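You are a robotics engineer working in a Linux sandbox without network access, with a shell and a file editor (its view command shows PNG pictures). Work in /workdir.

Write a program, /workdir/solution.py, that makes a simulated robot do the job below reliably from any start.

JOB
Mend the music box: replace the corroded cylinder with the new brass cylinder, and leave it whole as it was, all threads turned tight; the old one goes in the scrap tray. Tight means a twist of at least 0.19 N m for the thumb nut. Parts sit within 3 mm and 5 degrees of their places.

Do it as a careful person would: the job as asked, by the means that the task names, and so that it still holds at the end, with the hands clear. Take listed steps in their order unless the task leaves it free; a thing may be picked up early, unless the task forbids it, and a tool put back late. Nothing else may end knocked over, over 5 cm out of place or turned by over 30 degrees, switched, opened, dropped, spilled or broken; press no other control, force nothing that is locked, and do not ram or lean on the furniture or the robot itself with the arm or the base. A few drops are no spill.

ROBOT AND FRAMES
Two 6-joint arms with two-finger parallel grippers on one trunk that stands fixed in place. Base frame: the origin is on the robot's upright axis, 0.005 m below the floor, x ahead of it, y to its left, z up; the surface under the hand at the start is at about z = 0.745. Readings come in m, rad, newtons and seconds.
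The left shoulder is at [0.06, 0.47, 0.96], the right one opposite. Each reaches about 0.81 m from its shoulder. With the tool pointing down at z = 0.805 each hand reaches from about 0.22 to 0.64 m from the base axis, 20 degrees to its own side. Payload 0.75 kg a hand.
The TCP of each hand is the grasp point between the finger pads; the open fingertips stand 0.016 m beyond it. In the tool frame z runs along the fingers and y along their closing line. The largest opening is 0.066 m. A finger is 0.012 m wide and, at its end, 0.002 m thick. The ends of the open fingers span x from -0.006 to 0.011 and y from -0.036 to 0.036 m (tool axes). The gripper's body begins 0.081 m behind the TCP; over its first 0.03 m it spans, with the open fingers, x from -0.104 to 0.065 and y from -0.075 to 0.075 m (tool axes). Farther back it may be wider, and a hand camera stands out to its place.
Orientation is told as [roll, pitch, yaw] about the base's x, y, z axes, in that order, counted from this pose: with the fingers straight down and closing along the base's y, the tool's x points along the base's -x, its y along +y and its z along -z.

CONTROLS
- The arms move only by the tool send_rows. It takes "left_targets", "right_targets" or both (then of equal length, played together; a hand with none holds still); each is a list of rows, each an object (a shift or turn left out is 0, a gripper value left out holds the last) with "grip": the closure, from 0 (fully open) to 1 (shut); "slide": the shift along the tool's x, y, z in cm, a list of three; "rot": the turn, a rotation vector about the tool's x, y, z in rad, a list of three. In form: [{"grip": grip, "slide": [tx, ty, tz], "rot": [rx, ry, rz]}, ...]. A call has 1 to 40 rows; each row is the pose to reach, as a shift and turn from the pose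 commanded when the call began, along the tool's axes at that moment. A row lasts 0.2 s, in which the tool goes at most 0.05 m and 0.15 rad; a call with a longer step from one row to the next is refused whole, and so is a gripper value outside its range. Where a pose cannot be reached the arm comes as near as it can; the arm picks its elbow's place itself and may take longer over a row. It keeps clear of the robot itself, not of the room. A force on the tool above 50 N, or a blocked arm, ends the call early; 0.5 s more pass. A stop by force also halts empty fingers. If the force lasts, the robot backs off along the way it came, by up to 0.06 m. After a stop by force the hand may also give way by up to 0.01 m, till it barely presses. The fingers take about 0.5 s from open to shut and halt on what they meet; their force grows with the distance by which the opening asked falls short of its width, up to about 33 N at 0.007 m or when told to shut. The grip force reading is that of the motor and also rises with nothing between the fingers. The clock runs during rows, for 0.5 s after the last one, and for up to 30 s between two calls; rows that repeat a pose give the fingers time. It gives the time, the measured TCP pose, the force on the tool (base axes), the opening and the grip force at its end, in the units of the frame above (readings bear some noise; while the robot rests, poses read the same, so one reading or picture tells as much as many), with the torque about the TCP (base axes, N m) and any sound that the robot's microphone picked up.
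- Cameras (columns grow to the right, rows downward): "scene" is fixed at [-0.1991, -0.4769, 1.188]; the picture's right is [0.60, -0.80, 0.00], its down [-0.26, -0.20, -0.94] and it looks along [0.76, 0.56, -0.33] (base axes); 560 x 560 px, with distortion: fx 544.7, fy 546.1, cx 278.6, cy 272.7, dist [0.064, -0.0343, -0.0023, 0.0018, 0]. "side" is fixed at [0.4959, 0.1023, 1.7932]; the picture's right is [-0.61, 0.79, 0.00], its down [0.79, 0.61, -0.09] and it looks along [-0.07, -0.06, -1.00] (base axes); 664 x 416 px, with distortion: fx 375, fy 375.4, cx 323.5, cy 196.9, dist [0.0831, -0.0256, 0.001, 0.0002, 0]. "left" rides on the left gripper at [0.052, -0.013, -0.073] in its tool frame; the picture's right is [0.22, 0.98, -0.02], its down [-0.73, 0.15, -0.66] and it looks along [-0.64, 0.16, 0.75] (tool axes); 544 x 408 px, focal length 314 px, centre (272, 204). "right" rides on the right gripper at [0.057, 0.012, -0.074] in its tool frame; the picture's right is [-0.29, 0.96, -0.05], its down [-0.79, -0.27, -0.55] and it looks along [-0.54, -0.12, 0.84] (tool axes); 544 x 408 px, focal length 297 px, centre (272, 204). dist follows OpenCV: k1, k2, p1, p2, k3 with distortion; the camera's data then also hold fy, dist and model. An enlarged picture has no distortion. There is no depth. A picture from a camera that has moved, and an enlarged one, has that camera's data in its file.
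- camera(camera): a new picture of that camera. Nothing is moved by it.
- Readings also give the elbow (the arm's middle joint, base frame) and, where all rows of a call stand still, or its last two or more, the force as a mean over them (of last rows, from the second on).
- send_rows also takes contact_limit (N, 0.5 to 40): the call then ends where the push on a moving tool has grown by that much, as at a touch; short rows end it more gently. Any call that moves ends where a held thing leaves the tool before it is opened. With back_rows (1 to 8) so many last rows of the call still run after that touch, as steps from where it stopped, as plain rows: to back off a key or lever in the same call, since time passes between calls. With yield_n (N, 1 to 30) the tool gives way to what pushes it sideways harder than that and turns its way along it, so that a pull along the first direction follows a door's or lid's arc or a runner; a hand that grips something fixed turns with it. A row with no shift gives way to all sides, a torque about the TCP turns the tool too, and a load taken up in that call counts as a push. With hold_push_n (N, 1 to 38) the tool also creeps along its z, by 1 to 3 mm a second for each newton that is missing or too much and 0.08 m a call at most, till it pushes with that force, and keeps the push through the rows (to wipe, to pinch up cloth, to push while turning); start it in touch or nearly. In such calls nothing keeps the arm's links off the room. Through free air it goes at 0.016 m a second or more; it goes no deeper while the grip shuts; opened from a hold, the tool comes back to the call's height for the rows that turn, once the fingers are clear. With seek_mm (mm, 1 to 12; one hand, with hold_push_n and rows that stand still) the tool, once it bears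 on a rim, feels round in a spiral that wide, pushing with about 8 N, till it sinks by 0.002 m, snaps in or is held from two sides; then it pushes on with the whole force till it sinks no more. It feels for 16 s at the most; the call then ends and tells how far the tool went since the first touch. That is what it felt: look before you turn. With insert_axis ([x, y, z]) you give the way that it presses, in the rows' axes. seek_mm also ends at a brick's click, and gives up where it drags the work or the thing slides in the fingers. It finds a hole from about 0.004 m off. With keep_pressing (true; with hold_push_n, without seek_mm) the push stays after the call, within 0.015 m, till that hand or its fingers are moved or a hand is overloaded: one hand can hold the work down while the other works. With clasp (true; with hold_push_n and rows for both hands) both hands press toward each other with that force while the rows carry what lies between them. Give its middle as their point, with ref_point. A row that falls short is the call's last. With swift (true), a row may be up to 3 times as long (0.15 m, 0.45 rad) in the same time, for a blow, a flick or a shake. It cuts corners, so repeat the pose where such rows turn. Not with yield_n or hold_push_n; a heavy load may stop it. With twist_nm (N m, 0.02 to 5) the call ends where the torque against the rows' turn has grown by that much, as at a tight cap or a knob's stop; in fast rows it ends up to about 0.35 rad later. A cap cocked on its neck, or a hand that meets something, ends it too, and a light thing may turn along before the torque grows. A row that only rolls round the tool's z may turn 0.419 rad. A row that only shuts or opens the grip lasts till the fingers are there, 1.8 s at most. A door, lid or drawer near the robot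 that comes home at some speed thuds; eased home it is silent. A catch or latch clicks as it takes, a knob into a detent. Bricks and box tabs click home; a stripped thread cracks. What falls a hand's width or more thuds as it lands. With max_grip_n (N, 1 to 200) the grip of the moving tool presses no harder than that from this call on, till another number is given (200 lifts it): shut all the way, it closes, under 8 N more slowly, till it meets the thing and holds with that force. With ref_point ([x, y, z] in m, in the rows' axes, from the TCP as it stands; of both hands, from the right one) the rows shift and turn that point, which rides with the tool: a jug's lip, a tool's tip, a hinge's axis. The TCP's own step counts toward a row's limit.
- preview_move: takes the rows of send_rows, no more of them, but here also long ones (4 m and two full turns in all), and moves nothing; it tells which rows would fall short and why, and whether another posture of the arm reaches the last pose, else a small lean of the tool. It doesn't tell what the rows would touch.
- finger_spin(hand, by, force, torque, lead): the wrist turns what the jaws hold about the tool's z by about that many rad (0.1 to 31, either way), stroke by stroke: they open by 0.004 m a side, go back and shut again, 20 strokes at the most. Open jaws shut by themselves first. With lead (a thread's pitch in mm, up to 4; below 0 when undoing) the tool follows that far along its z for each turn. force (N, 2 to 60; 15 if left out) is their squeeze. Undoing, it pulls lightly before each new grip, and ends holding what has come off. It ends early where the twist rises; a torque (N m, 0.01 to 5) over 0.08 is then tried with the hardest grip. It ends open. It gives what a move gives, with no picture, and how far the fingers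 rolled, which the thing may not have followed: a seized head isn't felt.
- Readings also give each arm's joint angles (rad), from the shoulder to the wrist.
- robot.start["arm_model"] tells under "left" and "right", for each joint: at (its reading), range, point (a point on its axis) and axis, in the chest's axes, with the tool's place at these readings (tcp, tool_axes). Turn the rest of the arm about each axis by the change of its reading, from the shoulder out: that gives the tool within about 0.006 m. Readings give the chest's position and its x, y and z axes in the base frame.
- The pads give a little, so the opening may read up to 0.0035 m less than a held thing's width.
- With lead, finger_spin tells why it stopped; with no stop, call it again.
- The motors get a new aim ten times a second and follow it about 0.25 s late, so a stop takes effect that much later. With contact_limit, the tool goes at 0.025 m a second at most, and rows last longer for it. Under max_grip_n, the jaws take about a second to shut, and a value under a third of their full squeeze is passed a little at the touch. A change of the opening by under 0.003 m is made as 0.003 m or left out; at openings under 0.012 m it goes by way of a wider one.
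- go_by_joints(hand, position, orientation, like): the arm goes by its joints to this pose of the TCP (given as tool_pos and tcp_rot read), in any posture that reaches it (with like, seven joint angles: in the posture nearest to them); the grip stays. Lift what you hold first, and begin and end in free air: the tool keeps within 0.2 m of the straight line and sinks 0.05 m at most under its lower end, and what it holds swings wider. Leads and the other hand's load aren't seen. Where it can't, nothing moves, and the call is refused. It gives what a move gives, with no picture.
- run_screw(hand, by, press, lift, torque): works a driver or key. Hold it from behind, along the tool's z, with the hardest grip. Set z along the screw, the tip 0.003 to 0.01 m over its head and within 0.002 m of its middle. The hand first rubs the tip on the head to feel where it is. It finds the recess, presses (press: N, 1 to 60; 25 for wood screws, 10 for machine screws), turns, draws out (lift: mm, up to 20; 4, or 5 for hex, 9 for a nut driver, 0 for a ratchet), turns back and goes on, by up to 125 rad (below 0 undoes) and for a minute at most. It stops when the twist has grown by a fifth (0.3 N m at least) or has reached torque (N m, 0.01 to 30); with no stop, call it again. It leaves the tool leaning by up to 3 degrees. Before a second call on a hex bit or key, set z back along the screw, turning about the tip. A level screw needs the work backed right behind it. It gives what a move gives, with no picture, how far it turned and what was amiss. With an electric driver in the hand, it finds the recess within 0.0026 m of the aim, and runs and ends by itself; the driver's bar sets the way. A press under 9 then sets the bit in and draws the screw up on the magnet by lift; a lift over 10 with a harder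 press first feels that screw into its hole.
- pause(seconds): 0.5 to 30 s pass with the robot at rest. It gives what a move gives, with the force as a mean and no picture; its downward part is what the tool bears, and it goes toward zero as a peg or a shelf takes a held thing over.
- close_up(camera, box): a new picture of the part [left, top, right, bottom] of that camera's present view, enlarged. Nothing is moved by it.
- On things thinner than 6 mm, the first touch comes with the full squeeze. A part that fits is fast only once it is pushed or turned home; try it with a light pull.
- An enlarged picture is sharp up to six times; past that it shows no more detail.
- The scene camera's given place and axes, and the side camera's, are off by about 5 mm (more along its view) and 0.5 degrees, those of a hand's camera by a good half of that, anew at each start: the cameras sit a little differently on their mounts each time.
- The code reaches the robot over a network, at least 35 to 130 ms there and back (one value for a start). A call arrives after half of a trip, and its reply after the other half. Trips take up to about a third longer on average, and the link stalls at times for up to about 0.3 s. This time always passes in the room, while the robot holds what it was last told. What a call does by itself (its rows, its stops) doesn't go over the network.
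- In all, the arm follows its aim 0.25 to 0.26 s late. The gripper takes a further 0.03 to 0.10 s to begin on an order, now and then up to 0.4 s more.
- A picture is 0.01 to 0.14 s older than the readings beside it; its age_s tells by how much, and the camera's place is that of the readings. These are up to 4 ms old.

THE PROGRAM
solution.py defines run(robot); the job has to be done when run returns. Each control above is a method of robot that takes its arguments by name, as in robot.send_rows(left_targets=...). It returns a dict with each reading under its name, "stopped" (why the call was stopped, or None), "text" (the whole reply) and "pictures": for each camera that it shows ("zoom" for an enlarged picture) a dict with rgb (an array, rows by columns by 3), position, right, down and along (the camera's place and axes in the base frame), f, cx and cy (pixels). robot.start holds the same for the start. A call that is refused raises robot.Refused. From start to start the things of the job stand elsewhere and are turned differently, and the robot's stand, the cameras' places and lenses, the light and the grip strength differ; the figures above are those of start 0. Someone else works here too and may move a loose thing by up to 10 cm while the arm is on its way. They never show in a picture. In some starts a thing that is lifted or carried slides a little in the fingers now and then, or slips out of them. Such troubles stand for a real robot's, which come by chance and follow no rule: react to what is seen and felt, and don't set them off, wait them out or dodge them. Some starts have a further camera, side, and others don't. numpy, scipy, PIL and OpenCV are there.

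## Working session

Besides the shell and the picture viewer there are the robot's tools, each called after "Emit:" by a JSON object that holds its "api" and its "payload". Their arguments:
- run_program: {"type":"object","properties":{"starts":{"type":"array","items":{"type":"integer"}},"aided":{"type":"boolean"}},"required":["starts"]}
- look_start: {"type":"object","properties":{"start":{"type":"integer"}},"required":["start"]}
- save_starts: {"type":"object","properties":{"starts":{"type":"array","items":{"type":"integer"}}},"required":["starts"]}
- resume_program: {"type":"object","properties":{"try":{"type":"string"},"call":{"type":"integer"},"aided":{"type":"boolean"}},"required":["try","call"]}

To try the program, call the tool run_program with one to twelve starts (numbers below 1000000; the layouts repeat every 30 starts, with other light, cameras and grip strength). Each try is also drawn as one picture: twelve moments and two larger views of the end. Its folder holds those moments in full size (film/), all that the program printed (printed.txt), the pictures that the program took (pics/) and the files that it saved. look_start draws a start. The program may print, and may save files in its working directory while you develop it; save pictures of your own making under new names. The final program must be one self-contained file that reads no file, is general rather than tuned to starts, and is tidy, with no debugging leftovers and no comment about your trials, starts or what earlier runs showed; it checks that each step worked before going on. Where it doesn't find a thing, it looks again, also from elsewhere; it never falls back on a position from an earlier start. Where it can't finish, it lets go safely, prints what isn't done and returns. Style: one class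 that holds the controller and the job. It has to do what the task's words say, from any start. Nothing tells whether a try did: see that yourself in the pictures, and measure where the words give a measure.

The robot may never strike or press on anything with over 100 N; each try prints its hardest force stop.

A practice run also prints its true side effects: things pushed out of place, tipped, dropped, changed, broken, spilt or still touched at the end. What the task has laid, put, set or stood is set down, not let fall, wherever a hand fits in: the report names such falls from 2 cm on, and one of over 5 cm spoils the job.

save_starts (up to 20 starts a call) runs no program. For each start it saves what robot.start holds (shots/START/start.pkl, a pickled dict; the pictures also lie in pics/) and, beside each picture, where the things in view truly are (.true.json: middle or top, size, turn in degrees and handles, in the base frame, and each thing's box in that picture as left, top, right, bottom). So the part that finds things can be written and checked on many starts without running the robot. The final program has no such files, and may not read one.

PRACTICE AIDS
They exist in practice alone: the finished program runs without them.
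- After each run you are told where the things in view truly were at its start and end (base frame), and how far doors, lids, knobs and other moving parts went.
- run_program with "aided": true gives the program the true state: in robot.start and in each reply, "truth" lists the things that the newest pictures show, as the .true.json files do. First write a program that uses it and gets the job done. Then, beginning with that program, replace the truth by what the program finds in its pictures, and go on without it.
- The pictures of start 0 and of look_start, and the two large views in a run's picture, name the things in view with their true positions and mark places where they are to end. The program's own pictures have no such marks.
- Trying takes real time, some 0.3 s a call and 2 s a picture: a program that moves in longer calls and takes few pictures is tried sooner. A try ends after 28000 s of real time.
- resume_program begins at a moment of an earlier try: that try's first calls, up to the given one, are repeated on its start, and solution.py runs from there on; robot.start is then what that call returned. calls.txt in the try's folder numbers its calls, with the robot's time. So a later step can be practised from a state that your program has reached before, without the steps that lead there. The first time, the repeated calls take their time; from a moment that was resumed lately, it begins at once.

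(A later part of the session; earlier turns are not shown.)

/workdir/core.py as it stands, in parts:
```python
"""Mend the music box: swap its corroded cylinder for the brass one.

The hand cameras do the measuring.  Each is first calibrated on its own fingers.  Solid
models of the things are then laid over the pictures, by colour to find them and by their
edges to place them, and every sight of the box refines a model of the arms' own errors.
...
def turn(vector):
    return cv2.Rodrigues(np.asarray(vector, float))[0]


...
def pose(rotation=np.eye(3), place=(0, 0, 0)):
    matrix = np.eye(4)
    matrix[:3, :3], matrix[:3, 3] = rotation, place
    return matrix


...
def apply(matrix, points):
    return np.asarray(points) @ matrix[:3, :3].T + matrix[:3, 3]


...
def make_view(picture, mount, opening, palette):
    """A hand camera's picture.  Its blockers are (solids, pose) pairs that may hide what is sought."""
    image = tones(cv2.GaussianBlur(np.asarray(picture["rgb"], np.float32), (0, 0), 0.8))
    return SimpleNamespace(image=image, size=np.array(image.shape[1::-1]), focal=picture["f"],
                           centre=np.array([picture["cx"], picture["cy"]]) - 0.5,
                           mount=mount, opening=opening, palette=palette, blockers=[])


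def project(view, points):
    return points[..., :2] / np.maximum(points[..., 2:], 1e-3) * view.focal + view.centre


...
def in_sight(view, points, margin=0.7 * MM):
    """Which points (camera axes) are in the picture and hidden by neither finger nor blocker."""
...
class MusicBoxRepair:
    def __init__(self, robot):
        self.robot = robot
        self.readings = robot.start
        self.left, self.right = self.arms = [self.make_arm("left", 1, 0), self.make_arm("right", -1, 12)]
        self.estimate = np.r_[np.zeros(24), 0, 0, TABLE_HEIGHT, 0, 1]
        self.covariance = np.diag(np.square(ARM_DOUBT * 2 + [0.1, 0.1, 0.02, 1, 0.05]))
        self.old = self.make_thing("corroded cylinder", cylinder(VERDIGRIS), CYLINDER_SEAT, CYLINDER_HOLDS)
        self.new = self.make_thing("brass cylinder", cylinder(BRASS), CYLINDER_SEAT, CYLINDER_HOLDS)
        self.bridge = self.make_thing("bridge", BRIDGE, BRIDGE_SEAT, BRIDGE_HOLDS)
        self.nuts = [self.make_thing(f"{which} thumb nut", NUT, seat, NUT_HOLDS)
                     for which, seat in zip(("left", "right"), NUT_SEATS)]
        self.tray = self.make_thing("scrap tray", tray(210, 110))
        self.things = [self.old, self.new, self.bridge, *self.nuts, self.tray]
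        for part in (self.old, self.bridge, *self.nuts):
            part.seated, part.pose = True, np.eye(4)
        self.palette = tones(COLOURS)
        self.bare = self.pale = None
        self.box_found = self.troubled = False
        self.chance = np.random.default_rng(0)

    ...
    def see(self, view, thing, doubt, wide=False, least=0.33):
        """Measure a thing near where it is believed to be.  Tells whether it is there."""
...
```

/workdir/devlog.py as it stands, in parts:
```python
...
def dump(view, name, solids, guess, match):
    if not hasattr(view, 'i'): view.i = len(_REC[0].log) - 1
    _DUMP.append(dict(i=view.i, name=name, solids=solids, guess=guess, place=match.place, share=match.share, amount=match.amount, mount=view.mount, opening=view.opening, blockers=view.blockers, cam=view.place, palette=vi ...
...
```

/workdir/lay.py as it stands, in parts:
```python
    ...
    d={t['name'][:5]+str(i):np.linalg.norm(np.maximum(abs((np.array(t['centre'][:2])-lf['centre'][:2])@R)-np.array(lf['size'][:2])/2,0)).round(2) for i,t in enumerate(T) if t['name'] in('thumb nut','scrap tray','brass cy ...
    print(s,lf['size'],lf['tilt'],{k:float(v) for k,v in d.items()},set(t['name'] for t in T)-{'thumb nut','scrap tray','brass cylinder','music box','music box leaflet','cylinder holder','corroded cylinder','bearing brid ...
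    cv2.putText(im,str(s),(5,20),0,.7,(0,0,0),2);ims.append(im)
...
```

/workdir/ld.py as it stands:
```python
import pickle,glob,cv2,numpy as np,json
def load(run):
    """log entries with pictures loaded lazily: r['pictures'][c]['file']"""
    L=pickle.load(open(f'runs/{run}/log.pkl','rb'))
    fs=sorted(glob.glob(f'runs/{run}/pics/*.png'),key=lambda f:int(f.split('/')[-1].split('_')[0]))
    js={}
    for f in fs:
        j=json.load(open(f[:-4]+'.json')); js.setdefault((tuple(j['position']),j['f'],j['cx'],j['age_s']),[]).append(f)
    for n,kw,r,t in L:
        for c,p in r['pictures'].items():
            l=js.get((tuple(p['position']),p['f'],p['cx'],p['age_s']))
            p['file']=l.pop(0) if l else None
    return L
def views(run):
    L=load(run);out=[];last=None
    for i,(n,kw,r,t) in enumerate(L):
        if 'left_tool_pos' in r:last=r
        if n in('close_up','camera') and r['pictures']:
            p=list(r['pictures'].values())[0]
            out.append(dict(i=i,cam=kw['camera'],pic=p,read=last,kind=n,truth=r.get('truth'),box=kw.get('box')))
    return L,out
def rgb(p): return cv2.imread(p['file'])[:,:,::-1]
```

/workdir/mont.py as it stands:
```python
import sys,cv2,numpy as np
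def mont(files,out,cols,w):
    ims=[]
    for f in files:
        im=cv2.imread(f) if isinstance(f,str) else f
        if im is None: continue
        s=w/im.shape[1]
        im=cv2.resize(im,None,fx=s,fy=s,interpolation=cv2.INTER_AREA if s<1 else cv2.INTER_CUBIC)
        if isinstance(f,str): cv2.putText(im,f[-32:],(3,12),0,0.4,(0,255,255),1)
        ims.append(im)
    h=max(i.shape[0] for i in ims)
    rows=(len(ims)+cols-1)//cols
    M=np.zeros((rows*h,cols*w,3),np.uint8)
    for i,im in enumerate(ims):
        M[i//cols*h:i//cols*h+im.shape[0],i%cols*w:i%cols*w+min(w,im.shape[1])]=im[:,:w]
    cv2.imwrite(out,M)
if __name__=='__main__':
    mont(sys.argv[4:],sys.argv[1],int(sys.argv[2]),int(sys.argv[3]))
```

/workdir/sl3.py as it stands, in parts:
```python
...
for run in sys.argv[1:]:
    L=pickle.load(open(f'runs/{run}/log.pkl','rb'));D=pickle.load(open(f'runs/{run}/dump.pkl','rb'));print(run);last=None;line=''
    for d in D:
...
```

```bash
cd /workdir && export OMP_NUM_THREADS=1 OPENBLAS_NUM_THREADS=1 && cat > dr.py <<'EOF'
import os,pickle,sys
from core import *
from ld import *
from mont import mont
NAMES={'left thumb nut':'thumb nut','right thumb nut':'thumb nut','bridge':'bearing bridge'}
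def drops():
    if os.path.exists('v/drops.pkl'): return pickle.load(open('v/drops.pkl','rb'))
    out=[]
    for run in sorted(r for r in os.listdir('runs') if r[:3]=='017'):
        L=load(run);prev=None
        for d in pickle.load(open(f'runs/{run}/dump.pkl','rb')):
            if d['name']!='drop': continue
            d['run']=run;d['pics']=[list(L[i][2]['pictures'].values())[0] for i in d['idx']];d['start']=L[0][2]
            T={}
            for i in d['idx']:
                for t in L[i][2]['truth']:
                    k=t['name']
                    if k=='thumb nut':
                        while k in T and norm(np.subtract(T[k]['centre'],t['centre']))>0.02:k+='+'
                    T[k]=t
            d['T']=T;n=NAMES.get(d['part'],d['part']);c=[t for t in T.values() if t['name']==n]
            if d['part'][0]=='l':
                b=T['music box'];s=apply(pose(turn(Z*np.radians(b['yaw'])),b['centre']),[.071,.027,.04]);c=[t for t in c if norm(t['centre']-s)>0.015]
                prev=c[0]['centre'] if c else [9,9,9]
            if d['part'][0]=='r': c=[t for t in c if norm(np.subtract(t['centre'],prev))>0.015]
            d['truth']=c[0] if c else None;out.append(d)
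    pickle.dump(out,open('v/drops.pkl','wb'));return out
def dviews(d):
    vs=[]
    for p,(place,mount,op) in zip(d['pics'],d['views']):
        im=rgb(p);v=make_view({**p,'rgb':im},mount,op,d['palette']);v.place=place;v.rgb=im;vs.append(v)
    return vs
if __name__=='__main__':
    ims=[]
    for k,d in enumerate(drops()):
        t=d['truth'];tb=d['est'][26]
        if not t: print(k,d['run'][-2:],d['part'][:5],'not seen');continue
        vs=dviews(d);see=[in_sight(v,apply(v.place,[t['centre']]))[0] for v in vs]
        print(k,d['run'][-2:],d['part'][:5],'from h%3.0f'%((d['at'][2]-tb)*1e3),'away %3.0f'%(norm((t['centre']-d['at'])[:2])*1e3),'h%3.0f'%((t['centre'][2]-tb)*1e3),'tilt',t['tilt'],''.join('.x'[int(s)] for s in see))
        if any(see):
            v=vs[see.index(True)];c=project(v,apply(v.place,t['centre']));r=50 if 'nut' in d['part'] else 130
            im=cv2.resize(cv2.getRectSubPix(np.ascontiguousarray(v.rgb[:,:,::-1]),(2*r,2*r),tuple(map(float,c))),(200,200),interpolation=cv2.INTER_CUBIC);cv2.putText(im,str(k),(3,18),0,0.6,(0,255,255),2);ims.append(im)
    mont(ims,'v/a.png',10,180)
EOF
python3 dr.py
```

```text
0 72 left  from h142 away   6 h 12 tilt 0 xxx.xx.x
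1 72 right from h 75 away  32 h 81 tilt 90 xx.xx..x
2 72 bridg not seen
3 72 corro not seen
4 72 brass not seen
5 73 left  from h138 away   5 h 11 tilt 0 xxxxx..x
6 73 right from h 83 away 111 h 10 tilt 180 x..x..xx
7 73 bridg from h146 away  37 h 31 tilt 49 xxxxx..x
8 73 corro from h 70 away   2 h 71 tilt 0 xxxxx.x.
9 73 brass from h 71 away  20 h 34 tilt 13 xx...x.x
10 74 left  from h138 away 166 h  3 tilt 180 x...xxxx
11 74 right from h139 away   7 h -0 tilt 0 xx..xxxx
12 74 bridg from h 72 away 149 h -5 tilt 162 xx.x..xx
13 74 corro from h181 away 228 h-679 tilt 135 ........
14 74 brass not seen
15 75 left  from h 83 away  15 h 88 tilt 126 xx..xx.x
16 75 right from h140 away 127 h 11 tilt 180 xx...xxx
17 75 bridg from h 74 away 170 h  4 tilt 162 xx....xx
18 75 corro from h149 away 118 h 15 tilt 153 ........
19 75 brass from h157 away  63 h 15 tilt 45 xx...x.x
20 76 left  from h 83 away 121 h 16 tilt 90 ..x.x..x
21 76 right from h 83 away 160 h 11 tilt 180 x...x.xx
22 76 bridg from h 74 away  12 h 87 tilt 0 xx.xx.xx
23 76 corro from h 70 away   4 h 72 tilt 0 xx.xx.xx
24 76 brass from h 97 away   4 h 38 tilt 0 xx...xxx
25 77 left  from h 84 away  47 h 85 tilt 152 xxxx..xx
26 77 right from h139 away  17 h 12 tilt 90 xx..xxx.
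27 77 bridg from h 75 away 157 h  2 tilt 162 xxxx..xx
28 77 corro from h149 away 352 h-588 tilt 99 ........
29 77 brass from h 55 away   6 h 34 tilt 45 xx..xxxx
30 78 left  from h142 away  15 h 11 tilt 0 xxxxx...
31 78 right from h137 away  10 h 94 tilt 0 xxxxx..x
32 78 bridg from h 70 away  21 h 74 tilt 0 xxxxx..x
33 78 corro from h155 away 197 h  9 tilt 64 x.......
34 78 brass from h118 away  11 h 28 tilt 0 xx..xxxx
35 79 left  from h 55 away   5 h 14 tilt 0 xxxxx..x
36 79 right from h 82 away   7 h 95 tilt 0 xxxxx..x
37 79 bridg from h 73 away  26 h 84 tilt 0 xxxxx..x
38 79 corro from h157 away  20 h 32 tilt 40 xxx.x...
39 79 brass from h 77 away   5 h 35 tilt 0 xx..xxxx
40 90 left  from h140 away  16 h 10 tilt 0 xxxxx..x
41 90 right from h139 away  34 h 12 tilt 90 xx.xx.xx
42 90 bridg from h144 away 160 h  9 tilt 0 .xx.x...
43 90 corro from h145 away 257 h 17 tilt 26 ..x.x...
44 90 brass from h151 away 490 h-725 tilt 149 ........
45 91 left  from h139 away   9 h 12 tilt 0 xx..xxxx
46 91 right from h 83 away   6 h 95 tilt 0 xx...xxx
47 91 bridg from h140 away  97 h 30 tilt 97 xx..xxxx
48 91 corro from h 70 away   7 h 74 tilt 79 xx..xxxx
49 91 brass from h157 away   7 h 36 tilt 23 xx...x.x
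```

View /workdir/v/a.png

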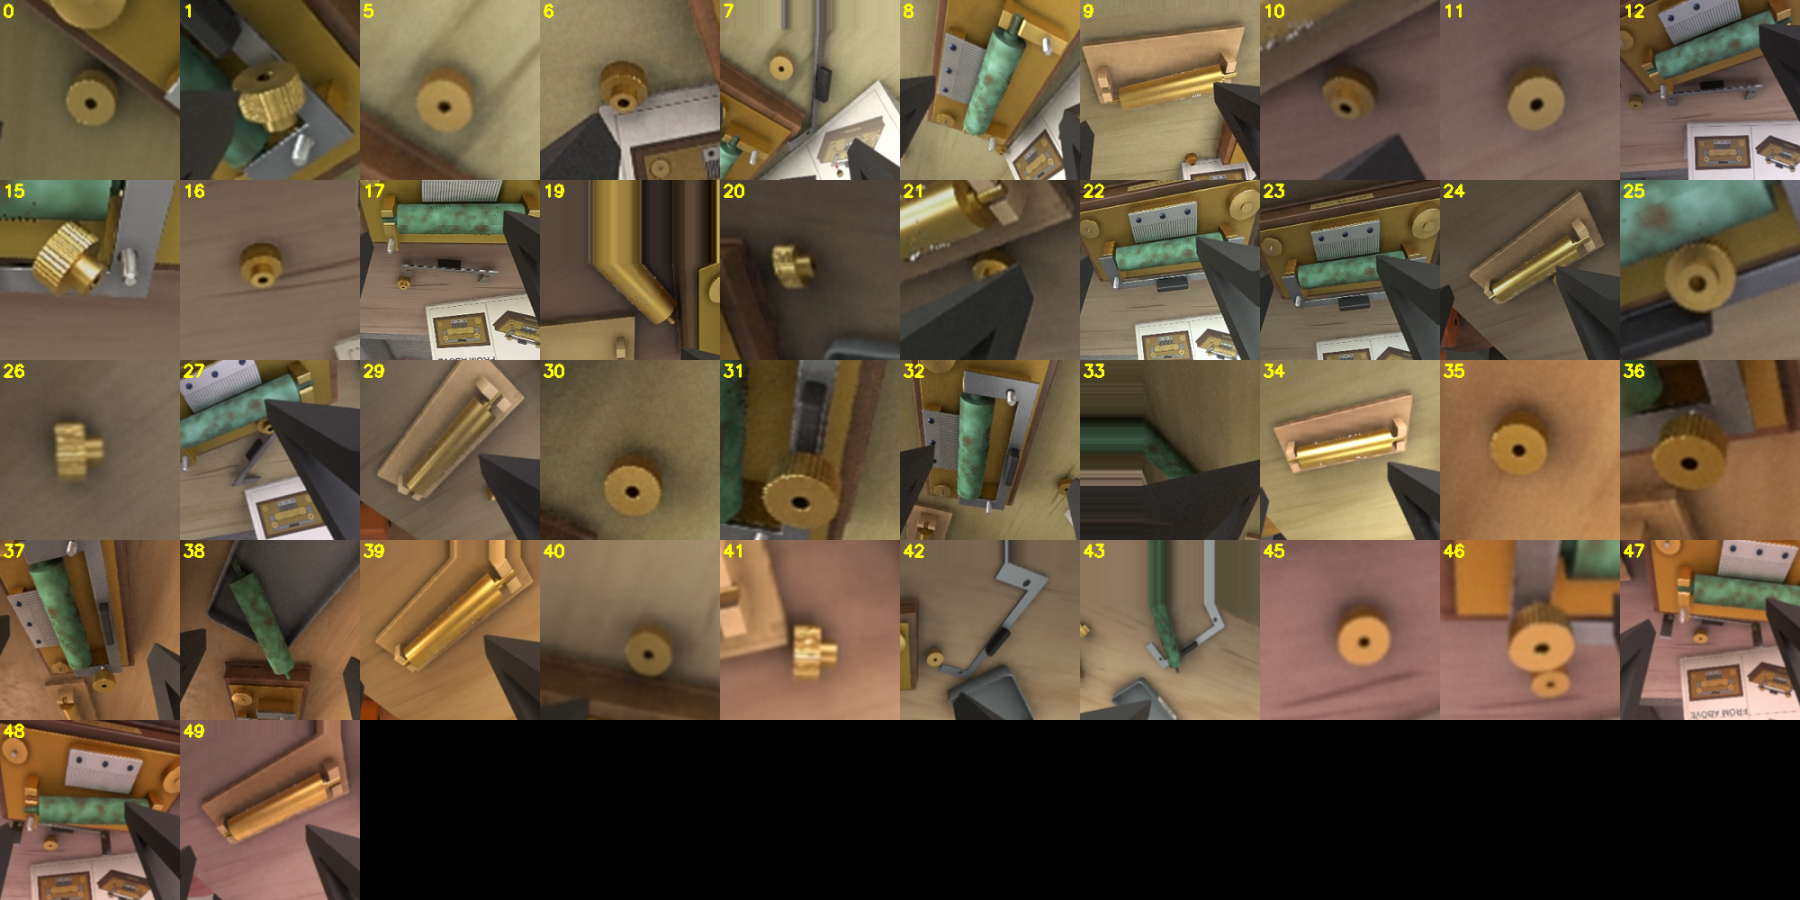

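```bash
cd /workdir && wc -l src/*.py && cat mk.sh && cat devlog.py
```

```text
  224 src/a_geom.py
  319 src/b_vision.py
  967 src/c_ctrl.py
 1510 total
#!/bin/bash
# mk.sh [extra files]: build solution.py (dev build: with extras + devlog)
cd /workdir; cat src/[a-z]_*.py > core.py
if [ $# -gt 0 ]; then cat core.py "$@" > solution.py; else cp core.py solution.py; fi
python3 -m py_compile solution.py

import pickle as _pk, time as _tm, traceback as _tb
class _Rec:
    """development only: records every call"""
    def __init__(s, robot):
        s._r = robot; s.start = robot.start; s.Refused = robot.Refused
        s._left = {}; s._count = 0; s._rng = np.random.default_rng(int(robot.start['pictures']['left']['rgb'].sum()))
        s.log = [('start', {}, s._slim(robot.start), 0)]
    def _slim(s, r):
        d = {k: v for k, v in r.items() if k != 'pictures'}
        d['pictures'] = {c: {k: v for k, v in p.items() if k != 'rgb'} for c, p in r['pictures'].items()}
        return d
    def _inject(s, kw):
        key = next(k for k in kw if k.endswith('_targets')); a = key[:-8]; rows = kw[key]
        last = next(e[2] for e in s.log[::-1] if 'left_tool_pos' in e[2])
        w = last[a + '_gripper_width']
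        if last[a + '_gripper_force'] < 20 or w < 0.003:
            s._left.pop(a, None)
        elif norm(rows[-1]['slide']) > 1.8:
            if a not in s._left:
                s._left[a] = 2.5 + s._rng.exponential(_INJECT[1]) % 36 if s._rng.random() < _INJECT[0] and s._count < _INJECT[2] else 1e9
            p = np.zeros(3)
            for k, row in enumerate(rows):
                s._left[a] -= norm(row['slide'] - p); p = np.array(row['slide'])
                if s._left[a] < 0:
                    s._count += 1
                    s._r.send_rows(**{key: rows[:k + 1]})
                    s._r.send_rows(**{key: [{'grip': max(0, 1 - (w + 0.008) / 0.066)}]})
                    r = s._r.send_rows(**{key: [{'grip': 1.0}]})
                    r['stopped'] = 'INJECTED slip'
                    return r
        return s._r.send_rows(**kw)
    def __getattr__(s, n):
        def f(**kw):
            t = _tm.time()
            try:
                r = s._inject(kw) if n == 'send_rows' and _INJECT[0] else getattr(s._r, n)(**kw)
            except s.Refused as e:
                s.log.append((n, kw, {'refused': str(e), 'pictures': {}}, 0)); print('REFUSED', n, e); raise
            s.log.append((n, kw, s._slim(r), _tm.time() - t))
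            if n == 'camera' and r.get('truth'):
                print('   T', ' '.join('%s(%d,%d,%d y%d t%d)' % (t['name'][:5], *np.round(np.array(t['centre']) * 1e3), t['yaw'], t['tilt']) for t in r['truth'] if t['name'][:5] in _WATCH and 'centre' in t and 'leaflet' not in t['name']))
            extra = [l for l in r['text'].split('\n') if l and not l.startswith(('t:', 'left_', 'right_', 'chest', 'left joints', 'right joints'))]
            if extra and n not in ('camera', 'close_up'): print('   TEXT', len(s.log) - 1, extra)
            return r
        return f
_WATCH = ['music', 'thumb', 'beari', 'corro', 'brass']
np.set_printoptions(precision=4, suppress=True, linewidth=200)
def F(e):
    return '[%.1f %.1f %.1f|%.1f %.1f %.1f]' % (*e[:3] * 1e3, *np.degrees(e[3:]))
_DUMP = []
def dump(view, name, solids, guess, match):
    if not hasattr(view, 'i'): view.i = len(_REC[0].log) - 1
    _DUMP.append(dict(i=view.i, name=name, solids=solids, guess=guess, place=match.place, share=match.share, amount=match.amount, mount=view.mount, opening=view.opening, blockers=view.blockers, cam=view.place, palette=view.palette.copy()))
def dump_map(j, views):
    _DUMP.append(dict(i=-1, name='map', bare=j.bare, pale=j.pale, est=j.estimate.copy(), sur=j.surroundings(), views=[(v.place, v.mount, v.opening) for v in views], at=len(_REC[0].log), palette=j.palette.copy(), mounts=[a.mount for a in j.arms]))
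_REC = []
_INJECT = globals().get('_INJECT', [0, 15, 99])
_run = run
def run(robot):
    rec = _Rec(robot); _REC.append(rec); t = _tm.time(); c = _tm.process_time()
    import io, contextlib
    buf = io.StringIO()
    try:
        with contextlib.redirect_stdout(buf):
            _run(rec)
    except Exception:
        buf.write(_tb.format_exc()); print(_tb.format_exc()[-500:])
    finally:
        open('out.txt', 'w').write(buf.getvalue())
        print('\n'.join(l for l in buf.getvalue().split('\n') if l.startswith(('!', 'Not done', 'Trouble')))[-900:])
        _pk.dump(rec.log, open('log.pkl', 'wb')); _pk.dump(_DUMP, open('dump.pkl', 'wb'))
        print('real %.0f s, cpu %.0f s, calls %d' % (_tm.time() - t, _tm.process_time() - c, len(rec.log)))
```

```bash
cd /workdir && cat src/a_geom.py
```

```text
"""Mend the music box: swap its corroded cylinder for the brass one.

The hand cameras do the measuring.  Each is first calibrated on its own fingers.  Solid
models of the things are then laid over the pictures, by colour to find them and by their
edges to place them, and every sight of the box refines a model of the arms' own errors.
"""
from types import SimpleNamespace

import cv2
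import numpy as np
from numpy.linalg import inv, norm
from scipy.ndimage import distance_transform_edt, map_coordinates
from scipy.spatial import ConvexHull
from scipy.spatial.transform import Rotation

X, Y, Z = np.eye(3)
MM = 0.001
POINTING_DOWN = np.diag([-1.0, 1, -1])
FINGERTIPS = MM * np.array([3.6, 0, 15.5])


# ---------------------------------------------------------------- poses and kinematics

def turn(vector):
    return cv2.Rodrigues(np.asarray(vector, float))[0]


def rotvec(rotation):
    return Rotation.from_matrix(rotation).as_rotvec()


def pose(rotation=np.eye(3), place=(0, 0, 0)):
    matrix = np.eye(4)
    matrix[:3, :3], matrix[:3, 3] = rotation, place
    return matrix


def shift(vector):
    return pose(place=vector)


def swing(vector, pivot):
    """The turn by a rotation vector about a point."""
    rotation = turn(vector)
    return pose(rotation, pivot - rotation @ pivot)


def apply(matrix, points):
    return np.asarray(points) @ matrix[:3, :3].T + matrix[:3, 3]


def apply_all(matrices, points):
    return np.float32(np.c_[points, np.ones(len(points))]) @ np.float32(matrices[:, :3]).transpose(0, 2, 1)


def gap(start, end):
    """Shift and rotation vector that lead from one pose to another, in their common axes."""
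    return np.r_[end[:3, 3] - start[:3, 3], rotvec(end[:3, :3] @ start[:3, :3].T)]


def moved(start, step):
    return pose(turn(step[3:]) @ start[:3, :3], start[:3, 3] + step[:3])


def heading(vector):
    return np.arctan2(vector[1], vector[0])


def wrap(angle, period=2 * np.pi):
    return (angle + period / 2) % period - period / 2


def forward(arm, angles):
    """Tool pose and Jacobian at these joint angles."""
    chain, axes, points = np.eye(4), [], []
    for axis, point, angle in zip(arm.axes, arm.points, angles - arm.zero):
        axes.append(chain[:3, :3] @ axis)
        points.append(apply(chain, point))
        chain = chain @ swing(axis * angle, point)
    tool = chain @ arm.tool
    return tool, np.c_[np.cross(axes, tool[:3, 3] - points), axes].T


def inverse(arm, goal):
    """Joint angles for a tool pose, with the elbow up and the wrist not flipped."""
    wrist = goal[:3, 3] - arm.hand_length * goal[:3, 2]
    waist = arm.zero[0] + arm.axes[0, 2] * wrap(heading(wrist - arm.shoulder)
                                                - heading(arm.points[4] - arm.shoulder))
    angles = np.array([waist, 0.5, 1.2, 0, 0, 0])
    for _ in range(20):
        tool, jacobian = forward(arm, angles)
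        back = -arm.hand_length * tool[:3, 2]
        error = wrist - tool[:3, 3] - back
        if norm(error) < 1e-5:
            break
        slope = jacobian[:3, :3] + np.cross(jacobian[3:, :3].T, back).T
        angles[:3] += np.clip(np.linalg.solve(slope, error), -0.5, 0.5)
        angles[2] = max(angles[2], 0.1)
    along, (roll_axis, pitch_axis) = goal[:3, 2], jacobian[3:, 3:5].T
    bend = np.cross(pitch_axis, tool[:3, 2])
    angles[3] = np.arctan2(along @ np.cross(roll_axis, bend), along @ bend)
    angles[4] = np.arccos(np.clip(along @ tool[:3, 2], -1, 1))
    tool, jacobian = forward(arm, angles)
    angles[5] = gap(tool, goal)[3:] @ jacobian[3:, 5]
    return angles


def levers(arm, angles):
    """How far the hand rises for each radian of each joint: the lever of its weight there."""
    tool, jacobian = forward(arm, angles)
    return jacobian[2] + np.cross(jacobian[3:].T, -arm.hand_length / 2 * tool[:3, 2])[:, 2]


def joint_errors(arm, angles, flaws):
    """How far the joints stand from their readings: six offsets and three sags under weight."""
    return flaws[:6] - levers(arm, angles) * [0, flaws[6], flaws[7], flaws[8], flaws[8], 0]


def stretch(arm, goal):
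    return norm(goal[:3, 3] - arm.hand_length * goal[:3, 2] - arm.shoulder)


def reachable(arm, goal, reach, pivot=None):
    """The goal, leant about a pivot (the TCP, if none is given) as far as the arm needs."""
    pivot = goal[:3, 3] if pivot is None else pivot
    axis = np.cross(pivot - arm.shoulder, Z)
    for _ in range(20):
        excess = stretch(arm, goal) - reach
        if excess < 1e-5:
            break
        goal = swing(min(excess / arm.hand_length, 0.1) * axis / norm(axis), pivot) @ goal
    return goal


def pinch(place, spin, lean, point=FINGERTIPS):
    """The tool with a point of it at a place, facing the way of spin and leaning that way."""
    return pose(turn(Z * spin) @ turn(-Y * lean) @ POINTING_DOWN, place) @ shift(-point)


def levelled(place):
    return pose(turn(Z * heading(place[:3, 0])), place[:3, 3])


# ---------------------------------------------------------------- the things, in mm at nominal size

TABLE, WALNUT, BRASS, STEEL, VERDIGRIS, BLACK, BEECH, GREY = range(8)
COLOURS = [(93, 76, 58), (75, 52, 34), (108, 82, 28), (101, 99, 92),
           (80, 109, 81), (42, 41, 38), (120, 90, 56), (72, 70, 66)]


def block(x0, x1, y0, y1, z0, z1, material):
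    """A solid is its middle, its half sizes, a flag for each round axis, and its material."""
    low, high = np.array([x0, y0, z0]), np.array([x1, y1, z1])
    return [*(low + high) / 2, *abs(high - low) / 2, 0, 0, 0, material]


def drum(x, y, radius, z0, z1, material):
    return [x, y, (z0 + z1) / 2, radius, radius, (z1 - z0) / 2, 1, 1, 0, material]


def cylinder(material):
    return [[0, 0, 0, half, radius, radius, 0, 1, 1, material]
            for half, radius in ((60, 15), (64, 6), (78, 3))]


def tray(length, width):
    x, y = length / 2, width / 2
    return [block(-x, x, -y, y, 0, 4, GREY),
            *(block(s * x, s * (x - 3), -y, y, 4, 28, GREY) for s in SIDES),
            *(block(-x, x, s * y, s * (y - 3), 4, 28, GREY) for s in SIDES)]


def sized(solids, scale, place=(0, 0, 0)):
    """The solids in metres, at this scale, with their origin at a place given in nominal mm."""
    solids = np.array(solids, float)
    solids[:, :3] += place
    solids[:, :6] *= scale * MM
    return solids


def bounds(solids):
    return (solids[:, :3] - solids[:, 3:6]).min(0), (solids[:, :3] + solids[:, 3:6]).max(0)


def lattice(*axes):
    return np.stack(np.meshgrid(*axes, indexing="ij"), -1).reshape(-1, len(axes))


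SIDES = (-1, 1)
BOX = [block(-119.5, 119.5, -69, 69, 0, 5, WALNUT), block(-115, 115, -64.6, 64.6, 5, 38.5, WALNUT),
       block(-105.4, 105.4, -56.4, 56.4, 38.5, 43.6, BRASS),
       block(-36.2, 36.2, -52.3, -36.3, 43.6, 58, BRASS), block(-36.2, 36.2, -52.3, -15.4, 58, 59.5, STEEL),
       drum(-86, -37.1, 15.9, 43.6, 55.2, BRASS), drum(-86, -37.1, 4.9, 55.2, 59.8, BRASS),
       drum(88, -38, 11.7, 47, 50.5, BRASS), drum(88, -38, 2, 50.5, 57.6, STEEL),
       *(drum(x, -43.9, 2.8, 59.5, 59.8, BLACK) for x in (-26, 0, 26)),
       *(block(s * 65.3, s * 76.8, y0, y1, 43.6, top, BRASS) for s in SIDES
         for y0, y1, top in ((-13, -3.7, 70.8), (-3.7, 3.7, 64), (3.7, 43, 70.8))),
       *(drum(s * 71, 27, 2.5, 70.8, 89.8, STEEL) for s in SIDES)]
BRIDGE = [block(-82, 82, 35.2, 48, 0, 3.6, STEEL), block(-19.3, 19.3, 37, 45.9, 3.6, 19, BLACK),
          *(block(s * 65.3, s * 82, -10.8, 35.2, 0, 3.6, STEEL) for s in SIDES)]
NUT = [drum(0, 0, 6.8, 0, 8, BRASS), drum(0, 0, 12.7, 8, 20, BRASS), drum(0, 0, 2.9, 19, 20.1, WALNUT)]
HOLDER = [block(-90, 90, -40, 40, -34, -24, BEECH),      # about the cylinder that lies in it
          *(block(s * 65.5, s * 76.5, -15.5, 15.5, -24, 5, BEECH) for s in SIDES)]
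CYLINDER_SEAT, BRIDGE_SEAT = (0, 0, 67), (0, 0, 70.8)
NUT_SEATS = [(s * 71, 27, 74.8) for s in SIDES]

# Where the fingertips take a part: their place on it, the way the tool faces, the width held.
NUT_HOLDS = [((0, 0, 12), 0, 25.4)]
BRIDGE_HOLDS = [((0, 41.5, 9), quarter * np.pi / 2, 38.6 if quarter % 2 else 8.9) for quarter in range(4)]
CYLINDER_HOLDS = [((along, 0, -4), spin, 30) for along in (0, -19, 19) for spin in (0, np.pi)]

# One finger in the tool's axes, with the jaws shut: its straight edges and two convex pieces.
FINGER_EDGES = MM * np.array([
    [(8.6, 1.6, 15.5), (18.7, 24.8, -36)], [(8.6, -0.1, 15.5), (-1.35, -0.1, 15.6)],
    [(-1.35, -0.1, 15.6), (-19.5, 5.0, -36)], [(8.6, -0.1, 15.5), (18.4, 5.4, -36)],
    [(2.35, 1.7, -2.1), (9.6, 5.8, -40)], [(2.35, 1.7, -2.1), (-11.15, 5.4, -40)]])
KNUCKLE = [(19.1, 26, -38), (18.8, 5.6, -38), (-20.3, 26, -38), (-20.3, 5.2, -38)]
FINGER_HULLS = [ConvexHull(MM * np.array(KNUCKLE + rest)).equations for rest in (
    [(8.6, 0, 15.5), (-1.4, 0, 15.5), (8.6, 1.6, 15.5), (-1.4, 1.6, 15.5)],
    [(33, 6, -48), (33, 32, -48), (33, 8, -66), (33, 35, -66), (-30, 8, -70), (-30, 35, -70)])]
# Points on the hand's body, its camera and the roots of its open fingers.
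HAND = MM * np.r_[lattice(np.linspace(-104, 65, 9), np.linspace(-75, 75, 9), [-81]),
                  lattice([50, 75], [-30, -10, 10, 30], [-60]),
                  lattice([-20, 0, 20], [-50, -30, 30, 50], [-38]), lattice([-13, 15], [-40, -25, 25, 40], [-18])]
```

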